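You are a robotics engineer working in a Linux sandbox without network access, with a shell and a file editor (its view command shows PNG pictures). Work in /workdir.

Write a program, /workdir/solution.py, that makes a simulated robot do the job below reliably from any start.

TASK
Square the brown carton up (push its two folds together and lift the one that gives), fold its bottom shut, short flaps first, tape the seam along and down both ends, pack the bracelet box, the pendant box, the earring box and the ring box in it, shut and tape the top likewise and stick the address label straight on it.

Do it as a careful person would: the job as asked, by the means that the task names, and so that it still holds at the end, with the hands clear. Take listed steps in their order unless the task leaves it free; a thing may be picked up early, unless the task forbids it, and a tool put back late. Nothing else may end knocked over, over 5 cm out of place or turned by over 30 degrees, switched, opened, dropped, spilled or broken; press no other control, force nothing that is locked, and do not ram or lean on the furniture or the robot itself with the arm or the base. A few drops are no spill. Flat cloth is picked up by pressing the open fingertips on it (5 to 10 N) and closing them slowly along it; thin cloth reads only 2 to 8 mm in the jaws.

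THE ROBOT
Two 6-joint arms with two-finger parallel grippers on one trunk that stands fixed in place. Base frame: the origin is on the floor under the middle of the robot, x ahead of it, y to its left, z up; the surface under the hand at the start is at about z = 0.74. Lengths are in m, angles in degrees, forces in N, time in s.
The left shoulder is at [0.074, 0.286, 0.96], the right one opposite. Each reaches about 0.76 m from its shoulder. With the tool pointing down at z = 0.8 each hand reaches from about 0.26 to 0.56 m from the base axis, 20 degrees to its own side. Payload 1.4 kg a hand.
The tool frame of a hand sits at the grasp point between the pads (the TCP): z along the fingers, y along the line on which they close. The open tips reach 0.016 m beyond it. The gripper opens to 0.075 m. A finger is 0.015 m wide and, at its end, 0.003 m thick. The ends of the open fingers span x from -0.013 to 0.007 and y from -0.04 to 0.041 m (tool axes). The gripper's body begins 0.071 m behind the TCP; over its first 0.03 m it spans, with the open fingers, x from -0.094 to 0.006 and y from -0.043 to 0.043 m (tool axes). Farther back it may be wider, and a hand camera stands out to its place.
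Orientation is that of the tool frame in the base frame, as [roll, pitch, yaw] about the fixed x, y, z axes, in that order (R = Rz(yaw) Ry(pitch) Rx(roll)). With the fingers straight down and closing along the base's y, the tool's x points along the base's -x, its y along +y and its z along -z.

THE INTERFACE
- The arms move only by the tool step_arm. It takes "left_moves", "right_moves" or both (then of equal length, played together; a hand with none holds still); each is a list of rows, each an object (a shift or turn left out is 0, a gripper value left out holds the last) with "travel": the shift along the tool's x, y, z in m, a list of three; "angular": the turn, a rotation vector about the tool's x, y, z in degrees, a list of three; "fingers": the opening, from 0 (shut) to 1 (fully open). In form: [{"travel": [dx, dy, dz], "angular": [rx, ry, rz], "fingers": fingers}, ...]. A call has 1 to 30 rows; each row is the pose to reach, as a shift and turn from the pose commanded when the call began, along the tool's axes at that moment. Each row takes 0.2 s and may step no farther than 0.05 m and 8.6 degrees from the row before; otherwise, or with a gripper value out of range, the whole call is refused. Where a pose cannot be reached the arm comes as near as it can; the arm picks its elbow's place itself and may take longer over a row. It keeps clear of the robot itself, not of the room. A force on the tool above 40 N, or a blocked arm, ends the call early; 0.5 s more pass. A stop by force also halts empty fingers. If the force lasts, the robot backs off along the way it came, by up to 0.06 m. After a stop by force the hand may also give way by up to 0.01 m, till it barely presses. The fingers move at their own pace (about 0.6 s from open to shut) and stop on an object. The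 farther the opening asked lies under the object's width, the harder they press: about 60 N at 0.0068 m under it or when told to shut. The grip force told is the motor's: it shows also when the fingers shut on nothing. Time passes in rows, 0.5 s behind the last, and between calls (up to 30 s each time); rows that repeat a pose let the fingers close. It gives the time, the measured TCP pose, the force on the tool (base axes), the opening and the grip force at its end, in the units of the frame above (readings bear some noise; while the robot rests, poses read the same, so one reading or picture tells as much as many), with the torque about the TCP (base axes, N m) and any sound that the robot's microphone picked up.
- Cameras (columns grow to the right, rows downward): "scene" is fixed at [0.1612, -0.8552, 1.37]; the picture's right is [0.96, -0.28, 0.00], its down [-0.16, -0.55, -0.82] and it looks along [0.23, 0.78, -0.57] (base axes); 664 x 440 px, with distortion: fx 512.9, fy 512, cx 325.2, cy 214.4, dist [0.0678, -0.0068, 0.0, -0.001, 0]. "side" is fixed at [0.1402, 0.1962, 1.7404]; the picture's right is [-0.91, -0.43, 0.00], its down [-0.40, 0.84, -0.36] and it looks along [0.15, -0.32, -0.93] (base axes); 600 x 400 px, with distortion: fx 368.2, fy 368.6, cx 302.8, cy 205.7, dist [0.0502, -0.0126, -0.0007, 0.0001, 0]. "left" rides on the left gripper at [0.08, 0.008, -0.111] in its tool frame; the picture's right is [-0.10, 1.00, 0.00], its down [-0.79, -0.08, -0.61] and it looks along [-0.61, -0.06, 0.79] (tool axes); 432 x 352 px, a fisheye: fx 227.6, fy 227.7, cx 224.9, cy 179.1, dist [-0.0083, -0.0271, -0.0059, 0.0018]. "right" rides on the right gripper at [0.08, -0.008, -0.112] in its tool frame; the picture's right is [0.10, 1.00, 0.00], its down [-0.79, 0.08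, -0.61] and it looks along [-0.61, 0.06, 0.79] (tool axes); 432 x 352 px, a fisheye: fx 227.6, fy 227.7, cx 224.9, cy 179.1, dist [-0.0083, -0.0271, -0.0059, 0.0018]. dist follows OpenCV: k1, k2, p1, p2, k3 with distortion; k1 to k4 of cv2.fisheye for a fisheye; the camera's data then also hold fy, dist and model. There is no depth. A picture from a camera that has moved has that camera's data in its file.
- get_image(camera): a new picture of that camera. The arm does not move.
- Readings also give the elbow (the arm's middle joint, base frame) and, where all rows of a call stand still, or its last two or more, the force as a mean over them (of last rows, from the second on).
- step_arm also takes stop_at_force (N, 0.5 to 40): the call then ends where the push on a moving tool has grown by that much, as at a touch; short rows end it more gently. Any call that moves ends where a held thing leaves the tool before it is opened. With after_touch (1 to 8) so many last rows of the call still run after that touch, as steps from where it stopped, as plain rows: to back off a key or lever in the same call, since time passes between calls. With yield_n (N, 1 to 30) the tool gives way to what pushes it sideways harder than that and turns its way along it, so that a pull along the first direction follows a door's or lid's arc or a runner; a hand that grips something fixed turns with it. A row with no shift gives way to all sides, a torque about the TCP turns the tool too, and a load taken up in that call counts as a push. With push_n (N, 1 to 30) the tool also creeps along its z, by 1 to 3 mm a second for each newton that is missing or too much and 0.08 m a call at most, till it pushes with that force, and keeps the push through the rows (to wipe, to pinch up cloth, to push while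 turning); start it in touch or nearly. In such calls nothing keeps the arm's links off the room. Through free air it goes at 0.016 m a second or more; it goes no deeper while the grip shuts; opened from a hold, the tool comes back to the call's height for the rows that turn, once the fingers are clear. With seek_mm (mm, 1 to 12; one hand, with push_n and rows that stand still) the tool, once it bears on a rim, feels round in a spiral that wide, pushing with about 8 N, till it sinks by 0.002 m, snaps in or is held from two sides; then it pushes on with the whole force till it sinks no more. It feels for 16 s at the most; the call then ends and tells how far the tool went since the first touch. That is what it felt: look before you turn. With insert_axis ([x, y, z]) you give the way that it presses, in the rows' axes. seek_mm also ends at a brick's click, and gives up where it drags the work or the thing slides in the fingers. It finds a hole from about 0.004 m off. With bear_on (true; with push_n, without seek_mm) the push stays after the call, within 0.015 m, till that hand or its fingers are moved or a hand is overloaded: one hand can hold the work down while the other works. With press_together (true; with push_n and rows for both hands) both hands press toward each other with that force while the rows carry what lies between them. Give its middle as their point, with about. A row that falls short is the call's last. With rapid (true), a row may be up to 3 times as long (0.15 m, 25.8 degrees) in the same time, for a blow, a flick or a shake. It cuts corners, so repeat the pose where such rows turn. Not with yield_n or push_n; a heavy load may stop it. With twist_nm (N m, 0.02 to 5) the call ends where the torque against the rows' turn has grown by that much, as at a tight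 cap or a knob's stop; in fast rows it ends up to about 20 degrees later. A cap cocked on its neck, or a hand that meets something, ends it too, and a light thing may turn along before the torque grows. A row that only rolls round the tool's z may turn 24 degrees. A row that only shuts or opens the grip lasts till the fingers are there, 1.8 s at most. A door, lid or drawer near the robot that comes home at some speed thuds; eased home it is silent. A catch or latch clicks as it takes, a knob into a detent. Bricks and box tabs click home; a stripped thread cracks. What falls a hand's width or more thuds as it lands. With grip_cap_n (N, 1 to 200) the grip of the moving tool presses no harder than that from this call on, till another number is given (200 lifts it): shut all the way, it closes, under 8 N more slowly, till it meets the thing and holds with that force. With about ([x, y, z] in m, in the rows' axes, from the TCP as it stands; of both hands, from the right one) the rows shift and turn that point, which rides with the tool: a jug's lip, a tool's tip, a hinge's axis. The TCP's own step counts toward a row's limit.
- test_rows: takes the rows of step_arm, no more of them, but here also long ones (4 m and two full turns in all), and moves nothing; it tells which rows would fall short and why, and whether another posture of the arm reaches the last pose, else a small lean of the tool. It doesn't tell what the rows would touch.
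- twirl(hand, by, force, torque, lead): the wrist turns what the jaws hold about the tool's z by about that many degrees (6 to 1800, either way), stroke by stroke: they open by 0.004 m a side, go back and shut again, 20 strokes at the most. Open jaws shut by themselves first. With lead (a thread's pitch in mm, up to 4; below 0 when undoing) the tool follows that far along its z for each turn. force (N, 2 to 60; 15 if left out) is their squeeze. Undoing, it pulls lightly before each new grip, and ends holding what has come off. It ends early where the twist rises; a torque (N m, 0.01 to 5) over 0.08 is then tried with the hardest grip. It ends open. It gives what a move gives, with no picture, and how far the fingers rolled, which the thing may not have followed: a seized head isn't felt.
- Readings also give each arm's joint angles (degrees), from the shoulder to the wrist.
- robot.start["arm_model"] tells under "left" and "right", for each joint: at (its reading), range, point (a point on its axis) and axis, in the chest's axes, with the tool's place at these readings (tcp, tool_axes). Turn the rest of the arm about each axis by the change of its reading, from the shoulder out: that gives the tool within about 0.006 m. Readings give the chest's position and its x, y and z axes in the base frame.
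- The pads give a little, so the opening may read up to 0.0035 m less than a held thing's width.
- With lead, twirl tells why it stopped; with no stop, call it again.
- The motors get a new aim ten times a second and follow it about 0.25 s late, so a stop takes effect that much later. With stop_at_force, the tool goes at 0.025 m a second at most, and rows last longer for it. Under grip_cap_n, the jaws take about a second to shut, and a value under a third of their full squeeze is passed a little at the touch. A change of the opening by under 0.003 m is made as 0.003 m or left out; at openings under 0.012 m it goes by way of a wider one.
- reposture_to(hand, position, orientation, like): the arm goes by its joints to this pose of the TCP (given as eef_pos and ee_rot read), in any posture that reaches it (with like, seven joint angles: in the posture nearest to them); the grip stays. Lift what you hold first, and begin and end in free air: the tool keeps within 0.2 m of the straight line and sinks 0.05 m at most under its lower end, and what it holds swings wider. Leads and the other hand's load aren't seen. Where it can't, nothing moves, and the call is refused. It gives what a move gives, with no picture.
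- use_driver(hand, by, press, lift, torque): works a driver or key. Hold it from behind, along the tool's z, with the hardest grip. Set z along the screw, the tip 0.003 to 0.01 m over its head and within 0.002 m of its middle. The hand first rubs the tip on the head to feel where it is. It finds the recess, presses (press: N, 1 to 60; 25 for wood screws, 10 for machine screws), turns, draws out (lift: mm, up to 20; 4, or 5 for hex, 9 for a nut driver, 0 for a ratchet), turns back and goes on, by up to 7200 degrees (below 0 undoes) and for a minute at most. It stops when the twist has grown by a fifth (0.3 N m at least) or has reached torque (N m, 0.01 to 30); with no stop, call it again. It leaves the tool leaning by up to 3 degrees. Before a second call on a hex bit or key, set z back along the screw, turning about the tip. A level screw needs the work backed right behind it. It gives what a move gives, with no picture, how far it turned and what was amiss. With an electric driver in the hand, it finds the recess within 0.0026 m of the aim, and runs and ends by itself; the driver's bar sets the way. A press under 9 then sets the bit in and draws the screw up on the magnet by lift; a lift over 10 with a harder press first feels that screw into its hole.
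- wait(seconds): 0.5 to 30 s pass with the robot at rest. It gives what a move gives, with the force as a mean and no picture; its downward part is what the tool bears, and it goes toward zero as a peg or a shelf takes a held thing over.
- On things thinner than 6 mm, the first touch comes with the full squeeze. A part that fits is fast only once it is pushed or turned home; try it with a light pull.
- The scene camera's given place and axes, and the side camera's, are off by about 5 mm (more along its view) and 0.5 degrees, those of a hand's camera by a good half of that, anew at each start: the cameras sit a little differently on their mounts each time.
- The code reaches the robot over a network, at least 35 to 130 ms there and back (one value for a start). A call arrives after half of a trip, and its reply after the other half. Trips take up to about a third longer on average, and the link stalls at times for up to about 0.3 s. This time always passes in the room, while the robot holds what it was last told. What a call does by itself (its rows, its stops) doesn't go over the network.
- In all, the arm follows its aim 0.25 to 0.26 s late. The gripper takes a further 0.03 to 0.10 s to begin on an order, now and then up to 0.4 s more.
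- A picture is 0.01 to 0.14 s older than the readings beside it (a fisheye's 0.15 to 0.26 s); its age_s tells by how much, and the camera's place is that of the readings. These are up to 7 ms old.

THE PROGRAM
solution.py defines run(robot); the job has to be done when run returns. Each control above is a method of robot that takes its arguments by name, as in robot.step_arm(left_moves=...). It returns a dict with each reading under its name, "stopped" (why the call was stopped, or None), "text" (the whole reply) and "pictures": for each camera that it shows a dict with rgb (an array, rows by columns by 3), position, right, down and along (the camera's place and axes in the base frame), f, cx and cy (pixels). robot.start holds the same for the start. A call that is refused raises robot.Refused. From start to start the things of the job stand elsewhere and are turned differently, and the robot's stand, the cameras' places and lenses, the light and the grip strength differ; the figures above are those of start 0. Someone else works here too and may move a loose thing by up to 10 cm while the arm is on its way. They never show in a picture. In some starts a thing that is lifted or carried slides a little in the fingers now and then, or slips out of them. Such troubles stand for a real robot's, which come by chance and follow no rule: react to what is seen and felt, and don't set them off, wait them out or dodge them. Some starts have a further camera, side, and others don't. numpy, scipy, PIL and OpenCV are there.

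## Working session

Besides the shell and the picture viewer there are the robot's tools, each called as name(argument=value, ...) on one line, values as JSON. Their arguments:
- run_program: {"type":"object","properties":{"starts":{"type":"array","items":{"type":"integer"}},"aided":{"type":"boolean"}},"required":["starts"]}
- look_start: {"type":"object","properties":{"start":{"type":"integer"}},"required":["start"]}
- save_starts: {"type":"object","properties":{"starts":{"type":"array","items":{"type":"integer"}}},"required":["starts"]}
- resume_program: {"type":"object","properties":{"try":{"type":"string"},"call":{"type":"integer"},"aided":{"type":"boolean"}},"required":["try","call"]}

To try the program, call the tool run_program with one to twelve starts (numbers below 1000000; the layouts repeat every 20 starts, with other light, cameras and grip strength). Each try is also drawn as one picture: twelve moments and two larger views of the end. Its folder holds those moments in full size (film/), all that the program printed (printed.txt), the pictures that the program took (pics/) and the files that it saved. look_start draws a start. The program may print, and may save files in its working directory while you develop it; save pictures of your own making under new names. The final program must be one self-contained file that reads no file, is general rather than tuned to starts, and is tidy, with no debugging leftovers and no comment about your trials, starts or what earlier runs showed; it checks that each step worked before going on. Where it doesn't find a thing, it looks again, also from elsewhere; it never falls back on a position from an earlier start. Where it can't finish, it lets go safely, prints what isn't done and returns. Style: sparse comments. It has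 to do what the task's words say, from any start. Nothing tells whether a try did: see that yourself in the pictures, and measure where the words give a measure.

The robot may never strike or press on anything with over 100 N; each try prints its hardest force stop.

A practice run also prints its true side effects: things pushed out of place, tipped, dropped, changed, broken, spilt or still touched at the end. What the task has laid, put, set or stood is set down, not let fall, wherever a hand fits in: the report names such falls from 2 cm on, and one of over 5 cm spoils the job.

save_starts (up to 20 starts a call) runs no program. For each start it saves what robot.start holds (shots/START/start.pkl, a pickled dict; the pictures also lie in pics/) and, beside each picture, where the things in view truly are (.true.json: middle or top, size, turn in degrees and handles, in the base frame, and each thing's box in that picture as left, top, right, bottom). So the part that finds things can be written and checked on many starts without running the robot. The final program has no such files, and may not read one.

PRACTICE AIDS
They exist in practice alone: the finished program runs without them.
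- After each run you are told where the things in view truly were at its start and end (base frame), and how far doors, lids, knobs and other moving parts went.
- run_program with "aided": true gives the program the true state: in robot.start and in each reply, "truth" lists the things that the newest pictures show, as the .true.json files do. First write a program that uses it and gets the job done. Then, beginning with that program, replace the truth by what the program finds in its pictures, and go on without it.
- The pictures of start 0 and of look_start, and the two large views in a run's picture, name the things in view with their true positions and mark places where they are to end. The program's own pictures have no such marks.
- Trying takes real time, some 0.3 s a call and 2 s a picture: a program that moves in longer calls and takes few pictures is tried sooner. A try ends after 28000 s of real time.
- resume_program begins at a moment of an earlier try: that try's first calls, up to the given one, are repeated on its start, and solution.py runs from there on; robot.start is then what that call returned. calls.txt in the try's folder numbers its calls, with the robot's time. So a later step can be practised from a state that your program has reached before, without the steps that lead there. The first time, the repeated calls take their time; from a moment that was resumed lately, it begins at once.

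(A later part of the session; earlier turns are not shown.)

```bash
cd /workdir && wc -l src/*.py && cat src/base.py src/arms.py
```

```text
  163 src/arms.py
  196 src/base.py
   17 src/carton.py
  149 src/dev.py
  131 src/folding.py
  160 src/packing.py
  144 src/room.py
   57 src/survey.py
   98 src/taping.py
  128 src/turning.py
  160 src/vision.py
   22 src/x.py
   19 src/y.py
 1444 total
import numpy as np
import cv2
from scipy.optimize import least_squares
from scipy.sparse.csgraph import dijkstra
from scipy.spatial.transform import Rotation as Rot

TABLE = 0.74
X, Y, Z = np.eye(3)
HANDS = ('left', 'right')
STIFFNESS = np.array([95.0, 95.0, 95.0, 29.0, 14.0, 13.0])
PLAY = np.array([0.15, 0.1, 0.0, 0.2, 0.3, 0.35])
DRAG = np.array([[0.5, 0.97, 0.87, 0.93, 0.9, 0.85], [0.45, 1.25, 1.17, 1.0, 0.87, 0.75]])


class Failed(Exception):
    pass


def vec(*a):
    return np.array(a, float)


def unit(v):
    return np.asarray(v, float) / np.linalg.norm(v)


def turn(axis, deg):
    return Rot.from_rotvec(unit(axis) * np.radians(deg)).as_matrix()


def rotvec(R):
    return Rot.from_matrix(R).as_rotvec(degrees=True)


def wrap(a, period=360.0):
    return (a + period / 2) % period - period / 2


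def frame(R=np.eye(3), p=(0, 0, 0)):
    T = np.eye(4)
    T[:3, :3], T[:3, 3] = R, p
    return T


def inv(T):
    return frame(T[:3, :3].T, -T[:3, :3].T @ T[:3, 3])


def at(T, pts):
    return np.asarray(pts, float) @ T[:3, :3].T + T[:3, 3]


def shifted(T, d):
    return frame(T[:3, :3], T[:3, 3] + d)


def tool(p, z, x):
    """Tool pose with the fingers along z and the camera side towards x."""
    z = unit(z)
    x = unit(np.asarray(x, float) - z * np.dot(x, z))
    return frame(np.column_stack([x, np.cross(z, x), z]), p)


def down(p, yaw=0.0):
    return tool(p, -Z, turn(Z, yaw) @ -X)


def blend(A, B, s):
    w = Rot.from_matrix(A[:3, :3].T @ B[:3, :3]).as_rotvec()
    return frame(A[:3, :3] @ Rot.from_rotvec(w * s).as_matrix(), A[:3, 3] + s * (B[:3, 3] - A[:3, 3]))


def apart(A, B):
    return np.linalg.norm(A[:3, 3] - B[:3, 3]), np.linalg.norm(rotvec(A[:3, :3].T @ B[:3, :3]))


class Kinematics:
    JOINTS = [0, 1, 3, 4, 5, 6]

    def __init__(self, model, chest):
        pick = lambda key: np.array(model[key], float)[self.JOINTS]
        self.q0, self.limits = pick('at'), pick('range')
        self.points = pick('point') + chest
        self.axes = np.array([unit(a) for a in pick('axis')])
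        axes = Rot.from_matrix(np.array(model['tool_axes']).T).as_matrix()
        self.tcp = frame(axes, np.array(model['tcp']) + chest)
        self.cross = [np.cross(np.eye(3), a) for a in self.axes]
        level = vec(0, 0, 90, 0, 90, 0)
        p, T = self.joint_places(level), self.forward(level)
        self.shoulder, self.upper, self.fore, self.neck = p[1] - p[0], p[2, 2] - p[1, 2], p[3] - p[2], p[4, 0] - p[3, 0]
        self.hand = (T[:3, 3] - p[3] - self.neck * X) @ T[:3, :3]

    def chain(self, q):
        T, links = np.eye(4), []
        for K, p, a in zip(self.cross, self.points, np.radians(q - self.q0)):
            R = np.eye(3) + np.sin(a) * K + (1 - np.cos(a)) * K @ K
            T = T @ frame(R, p - R @ p)
            links.append(T)
        return links

    def forward(self, q):
        return self.chain(q)[-1] @ self.tcp

    def joint_places(self, q):
        return np.array([at(L, p) for L, p in zip(self.chain(q), self.points)])

    def jacobian(self, q):
        links = self.chain(q)
        T = links[-1] @ self.tcp
        axes = np.array([L[:3, :3] @ a for L, a in zip(links, self.axes)])
        points = np.array([at(L, p) for L, p in zip(links, self.points)])
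        return T, np.vstack([np.cross(axes, T[:3, 3] - points).T, axes.T])

    def posed(self, q):
        """Tool poses, and the places of shoulder, elbow, wrist bend and wrist, for joint angles of any leading shape."""
        q, side = np.radians(q)[..., None], self.axes[0, 2]
        bearing, lean, yaw, roll = side * q[..., 0, :], q[..., 1, :], side * (np.pi / 2 - q[..., 4, :]), side * q[..., 5, :]
        fore = lean + q[..., 2, :] - np.pi / 2
        pitch = fore + q[..., 3, :]
        out = X * np.cos(bearing) + Y * np.sin(bearing)
        along = lambda t: out * np.cos(t) - Z * np.sin(t)
        over = lambda t: along(t - np.pi / 2)
        shoulder = self.points[0] + out * self.shoulder[0] + Z * self.shoulder[2]
        elbow = shoulder + self.upper * over(lean)
        bend = elbow + self.fore[0] * along(fore) + self.fore[2] * over(fore)
        wrist = bend + self.neck * along(pitch)
        z = along(pitch) * np.cos(yaw) + np.cross(Z, out) * np.sin(yaw)
        x = -over(pitch) * np.cos(roll) - np.cross(z, over(pitch)) * np.sin(roll)
        T = np.zeros(z.shape[:-1] + (4, 4))
        T[..., :3, :], T[..., 3, 3] = np.stack([x, np.cross(z, x), z, wrist + self.hand[0] * x + self.hand[2] * z], -1), 1
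        links = [shoulder, elbow, bend - self.fore[0] * along(fore), bend, wrist, wrist + 0.05 * over(pitch)]
        return T, np.stack(links, -2)

    def solve(self, T, offset=0.0):
        """Joint angles for poses (any leading shape), and how many degrees are left to the nearest joint limit."""
        x, z = T[..., :3, 0], T[..., :3, 2]
        wrist = T[..., :3, 3] - self.hand[0] * x - self.hand[2] * z - self.points[0]
        bearing = np.arctan2(wrist[..., 1], wrist[..., 0])
        c, s = np.cos(bearing), np.sin(bearing)
        out, across = c * z[..., 0] + s * z[..., 1], c * z[..., 1] - s * z[..., 0]
        pitch, yaw = np.arctan2(-z[..., 2], out), np.arcsin(np.clip(across, -1, 1))
        up = np.stack([c * np.sin(pitch), s * np.sin(pitch), np.cos(pitch)], -1)
        roll = np.arctan2((T[..., :3, 1] * up).sum(-1), -(x * up).sum(-1))
        r = np.hypot(wrist[..., 0], wrist[..., 1]) - self.neck * np.cos(pitch) - self.shoulder[0]
        h = wrist[..., 2] + self.neck * np.sin(pitch) - self.shoulder[2]
        a, b = self.upper, np.hypot(self.fore[0], self.fore[2])
        stretch = (r * r + h * h - a * a - b * b) / (2 * a * b)
        bend = np.arccos(np.clip(stretch, -1, 1))
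        lean = np.arctan2(r, h) - np.arctan2(b * np.sin(bend), a + b * np.cos(bend))
        elbow = bend + np.arctan2(self.fore[2], self.fore[0])
        side = self.axes[0, 2]
        q = np.degrees(np.stack([side * bearing, lean, elbow, pitch - lean - elbow + np.pi / 2,
                                 np.pi / 2 - side * yaw, side * roll], -1))
        room = np.minimum(q - offset - self.limits[:, 0], self.limits[:, 1] - q + offset).min(-1)
        return q, np.minimum(room, (0.96 - stretch) * 100)


class View:
    """One picture with its camera model; T is the camera's pose (right, down, along)."""

    def __init__(self, pic):
        self.rgb = np.ascontiguousarray(pic['rgb'])
        R = np.column_stack([pic['right'], pic['down'], pic['along']])
        self.T = frame(Rot.from_matrix(R).as_matrix(), pic['position'])
        self.f = vec(pic['f'], pic.get('fy', pic['f']))
        self.c = vec(pic['cx'], pic['cy'])
        self.dist = np.array(pic.get('dist', np.zeros(5)), float)
        self.fisheye = pic.get('model') == 'fisheye'

    def project(self, pts, T=None):
        p = at(inv(self.T if T is None else T), pts)
        k = self.dist
        if self.fisheye:
            r = np.maximum(np.hypot(p[..., 0], p[..., 1]), 1e-9)
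            t = np.minimum(np.arctan2(r, p[..., 2]), 1.35)
            s = t * t
            xy = p[..., :2] * (t * (1 + s * (k[0] + s * (k[1] + s * (k[2] + s * k[3])))) / r)[..., None]
        else:
            x, y = (p[..., i] / np.maximum(p[..., 2], 1e-3) for i in (0, 1))
            s = np.minimum(x * x + y * y, 2.0)
            g = 1 + s * (k[0] + s * (k[1] + s * k[4]))
            xy = np.stack([x * g + 2 * k[2] * x * y + k[3] * (s + 2 * x * x),
                           y * g + 2 * k[3] * x * y + k[2] * (s + 2 * y * y)], -1)
        return xy * self.f + self.c

    def rays(self, px):
        xy = ((np.asarray(px, float) - self.c) / self.f).reshape(-1, 1, 2)
        undo = cv2.fisheye.undistortPoints if self.fisheye else cv2.undistortPoints
        xy = undo(xy, np.eye(3), self.dist).reshape(-1, 2)
        d = np.column_stack([xy, np.ones(len(xy))]) @ self.T[:3, :3].T
        return d / np.linalg.norm(d, axis=1, keepdims=True)

    def on_level(self, px, z):
        d = self.rays(px)
        return self.T[:3, 3] + d * ((z - self.T[2, 3]) / d[:, 2:])

class Arms:
    """Moves the hands by true poses, making up for the joints' offsets, friction and softness."""

    def __init__(self, robot):
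        self.robot, self.reply = robot, robot.start
        start = robot.start
        self.kin = {h: Kinematics(start['arm_model'][h], vec(*start['chest position'])) for h in HANDS}
        self.offset = {h: np.zeros(6) for h in HANDS}
        self.mount = {h: inv(self.read(h)) @ View(start['pictures'][h]).T for h in HANDS}
        self.fixed = {c: View(p).T for c, p in start['pictures'].items() if c not in HANDS}
        self.given = {**self.mount, **self.fixed}
        self.drag = {h: DRAG.copy() for h in HANDS}
        self.heading = {h: np.zeros(6) for h in HANDS}
        self.load = dict.fromkeys(HANDS, (0.0, Z))
        self.sent, self.aim, self.push, self.trim = {}, {}, {}, {}
        for hand in HANDS:
            self.rest(hand)

    def rest(self, hand):
        self.sent[hand] = self.read(hand)
        self.aim[hand] = self.joints(hand)
        self.push[hand] = np.zeros(6)
        self.trim[hand] = np.zeros(6)

    def read(self, hand):
        R = Rot.from_euler('xyz', self.reply[hand + '_ee_rot'], degrees=True).as_matrix()
        return frame(R, self.reply[hand + '_eef_pos'])

    def motors(self, hand):
        return np.array(self.reply[hand + '_joint angles'])[Kinematics.JOINTS]

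    def joints(self, hand):
        return self.motors(hand) + self.offset[hand] - PLAY * self.heading[hand]

    def pose(self, hand):
        return self.kin[hand].forward(self.joints(hand))

    def told(self, hand):
        return self.kin[hand].forward(self.aim[hand])

    def width(self, hand):
        return self.reply[hand + '_grip_width']

    def force(self, hand):
        return vec(*self.reply[hand + '_ft_force'])

    def look(self, camera):
        view = View(self.robot.get_image(camera=camera)['pictures'][camera])
        view.name = camera
        view.T = self.pose(camera) @ self.mount[camera] if camera in HANDS else self.fixed[camera]
        view.hands = {h: (self.joints(h), self.width(h)) for h in HANDS}
        return view

    def wait(self, seconds=0.5):
        self.reply = self.robot.wait(seconds=seconds)

    def solve(self, hand, goal):
        return self.kin[hand].solve(goal, self.offset[hand])

    def commands(self, hand, path, push):
        """For each point of a joint path: the point, the joints' headings and the pose to ask of the motors."""
        kin, heading, reached, out = self.kin[hand], self.heading[hand], self.joints(hand), []
        for i, q in enumerate(path):
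            moving = np.abs(q - reached) > 0.15
            heading, reached = np.where(moving, np.sign(q - reached), heading), np.where(moving, q, reached)
            self.trim[hand] = self.trim[hand] * np.exp(-np.abs(q - (path[i - 1] if i else self.aim[hand])).max() / 25)
            wrench = self.push[hand] + (push - self.push[hand]) * (i + 1) / len(path)
            T, J = kin.jacobian(q)
            weight, centre = self.load[hand]
            wrench = wrench + weight * np.r_[Z, np.cross(T[:3, :3] @ centre, Z)]
            motor = q - self.offset[hand] + self.trim[hand] + np.degrees(J.T @ wrench / STIFFNESS)
            motor += heading * (PLAY + np.where(heading > 0, *self.drag[hand]))
            out.append((q, heading, kin.forward(np.clip(motor, kin.limits[:, 0] + 0.5, kin.limits[:, 1] - 0.5))))
        self.push[hand] = push
        return out

    def play(self, paths, fingers=None, push=None, **options):
        """Runs lists of joint angles, one a row; returns why the motion stopped, or None."""
        n = max(len(p) for p in paths.values())
        push = {h: np.r_[push[h], 0, 0, 0][:6] if push and h in push else self.push[h] for h in paths}
        plan = {h: self.commands(h, p + p[-1:] * (n - len(p)), push[h]) for h, p in paths.items()}
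        rows, last = [], dict(self.sent)
        for i in range(n):
            parts = 1 + int(max(max(apart(last[h], plan[h][i][2]) / vec(0.048, 8.2)) for h in paths))
            rows += [{h: (*plan[h][i][:2], blend(last[h], plan[h][i][2], (k + 1) / parts)) for h in paths}
                     for k in range(parts)]
            last = {h: plan[h][i][2] for h in paths}
        while rows:
            count = len(rows) if len(rows) <= 30 else min(30, len(rows) - 6)
            count = next((i for i in range(1, count) for h in paths if apart(self.sent[h], rows[i][h][2])[1] > 160), count)
            now, rows = rows[:count], rows[count:]
            moves = {}
            for hand in paths:
                steps = [inv(self.sent[hand]) @ row[hand][2] for row in now]
                moves[hand + '_moves'] = [{'travel': D[:3, 3].tolist(), 'angular': rotvec(D[:3, :3]).tolist()}
                                          for D in steps]
                if fingers and hand in fingers:
                    moves[hand + '_moves'][0]['fingers'] = float(np.clip(fingers[hand] / 0.075, 0, 1))
            self.reply = self.robot.step_arm(**moves, **options)
            for hand in paths:
                self.aim[hand], self.heading[hand], self.sent[hand] = now[-1][hand]
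            stop = self.reply['stopped'] or next((k for k in self.reply if 'out of reach' in k), None)
            if stop:
                for hand in paths:
                    self.rest(hand)
                raise Failed(stop)
        return None

    def learn(self, hand, rate=0.25):
        """Refines the joints' friction from where a move through free air has ended."""
        error = np.clip((self.aim[hand] - self.joints(hand)) * self.heading[hand], -0.6, 0.6)
        self.drag[hand] += rate * error * np.array([self.heading[hand] > 0, self.heading[hand] < 0])

    def correct(self, *hands):
        """Carries what the last move through free air fell short by into the following moves."""
        for hand in hands:
            self.trim[hand] = self.trim[hand] + 0.8 * np.clip(self.aim[hand] - self.joints(hand), -2, 2)

    def settle(self, *hands, within=0.003):
        """Brings hands in free air nearer to where they were told to be."""
        for _ in range(3):
            off = [h for h in hands if apart(self.pose(h), self.told(h))[0] > within]
            if off:
                self.correct(*off)
                self.play({h: [self.aim[h]] * 2 for h in off})

    def go(self, speed=0.2, spin=35.0, fingers=None, hold=0, **options):
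        """Moves one or both hands through waypoints, side by side, at speed (m/s) and spin (deg/s)."""
        ways = {h: options.pop(h) for h in HANDS if h in options}
        ways = {h: [self.told(h)] + (list(w) if isinstance(w, list) else [w]) for h, w in ways.items()}
        legs = max(len(w) for w in ways.values()) - 1
        ways = {h: w + w[-1:] * (legs + 1 - len(w)) for h, w in ways.items()}
        cost = [max(max(apart(w[i], w[i + 1]) / vec(speed, spin)) for w in ways.values()) / 0.2 + 1e-6
                for i in range(legs)]
        ends = np.r_[0, np.cumsum(cost)]
        marks = np.interp(np.linspace(0, ends[-1], int(np.ceil(ends[-1])) + 1)[1:], ends, np.arange(legs + 1))
        index = np.minimum(marks.astype(int), legs - 1)
        paths = {}
        for hand, w in ways.items():
            path, room = self.solve(hand, np.array([blend(w[i], w[i + 1], s - i) for i, s in zip(index, marks)]))
            if room.min() < 0:
                print('MISS', hand, round(room.min(), 1), np.round(path[room.argmin()]))
            paths[hand] = list(path) + [path[-1]] * hold
        if fingers is not None and not isinstance(fingers, dict):
            fingers = dict.fromkeys(ways, fingers)
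        return self.play(paths, fingers, **options)

    def swing(self, rate=40.0, fingers=None, hold=0, **goals):
        """Moves straight in joint space to joint angles, or through a list of them."""
        paths = {}
        for hand, way in goals.items():
            path = [self.aim[hand]]
            for q in way if isinstance(way, list) else [way]:
                n = 1 + int(np.abs((q - path[-1]) * vec(1.3, 1.3, 1, 1, 1, 0.8)).max() / rate / 0.2)
                path += list(np.linspace(path[-1], q, n + 1)[1:])
            paths[hand] = path[1:] + path[-1:] * hold
        if fingers is not None and not isinstance(fingers, dict):
            fingers = dict.fromkeys(goals, fingers)
        return self.play(paths, fingers)

    def grip(self, hand, opening, **options):
        return self.play({hand: [self.aim[hand]]}, {hand: opening}, **options)
```

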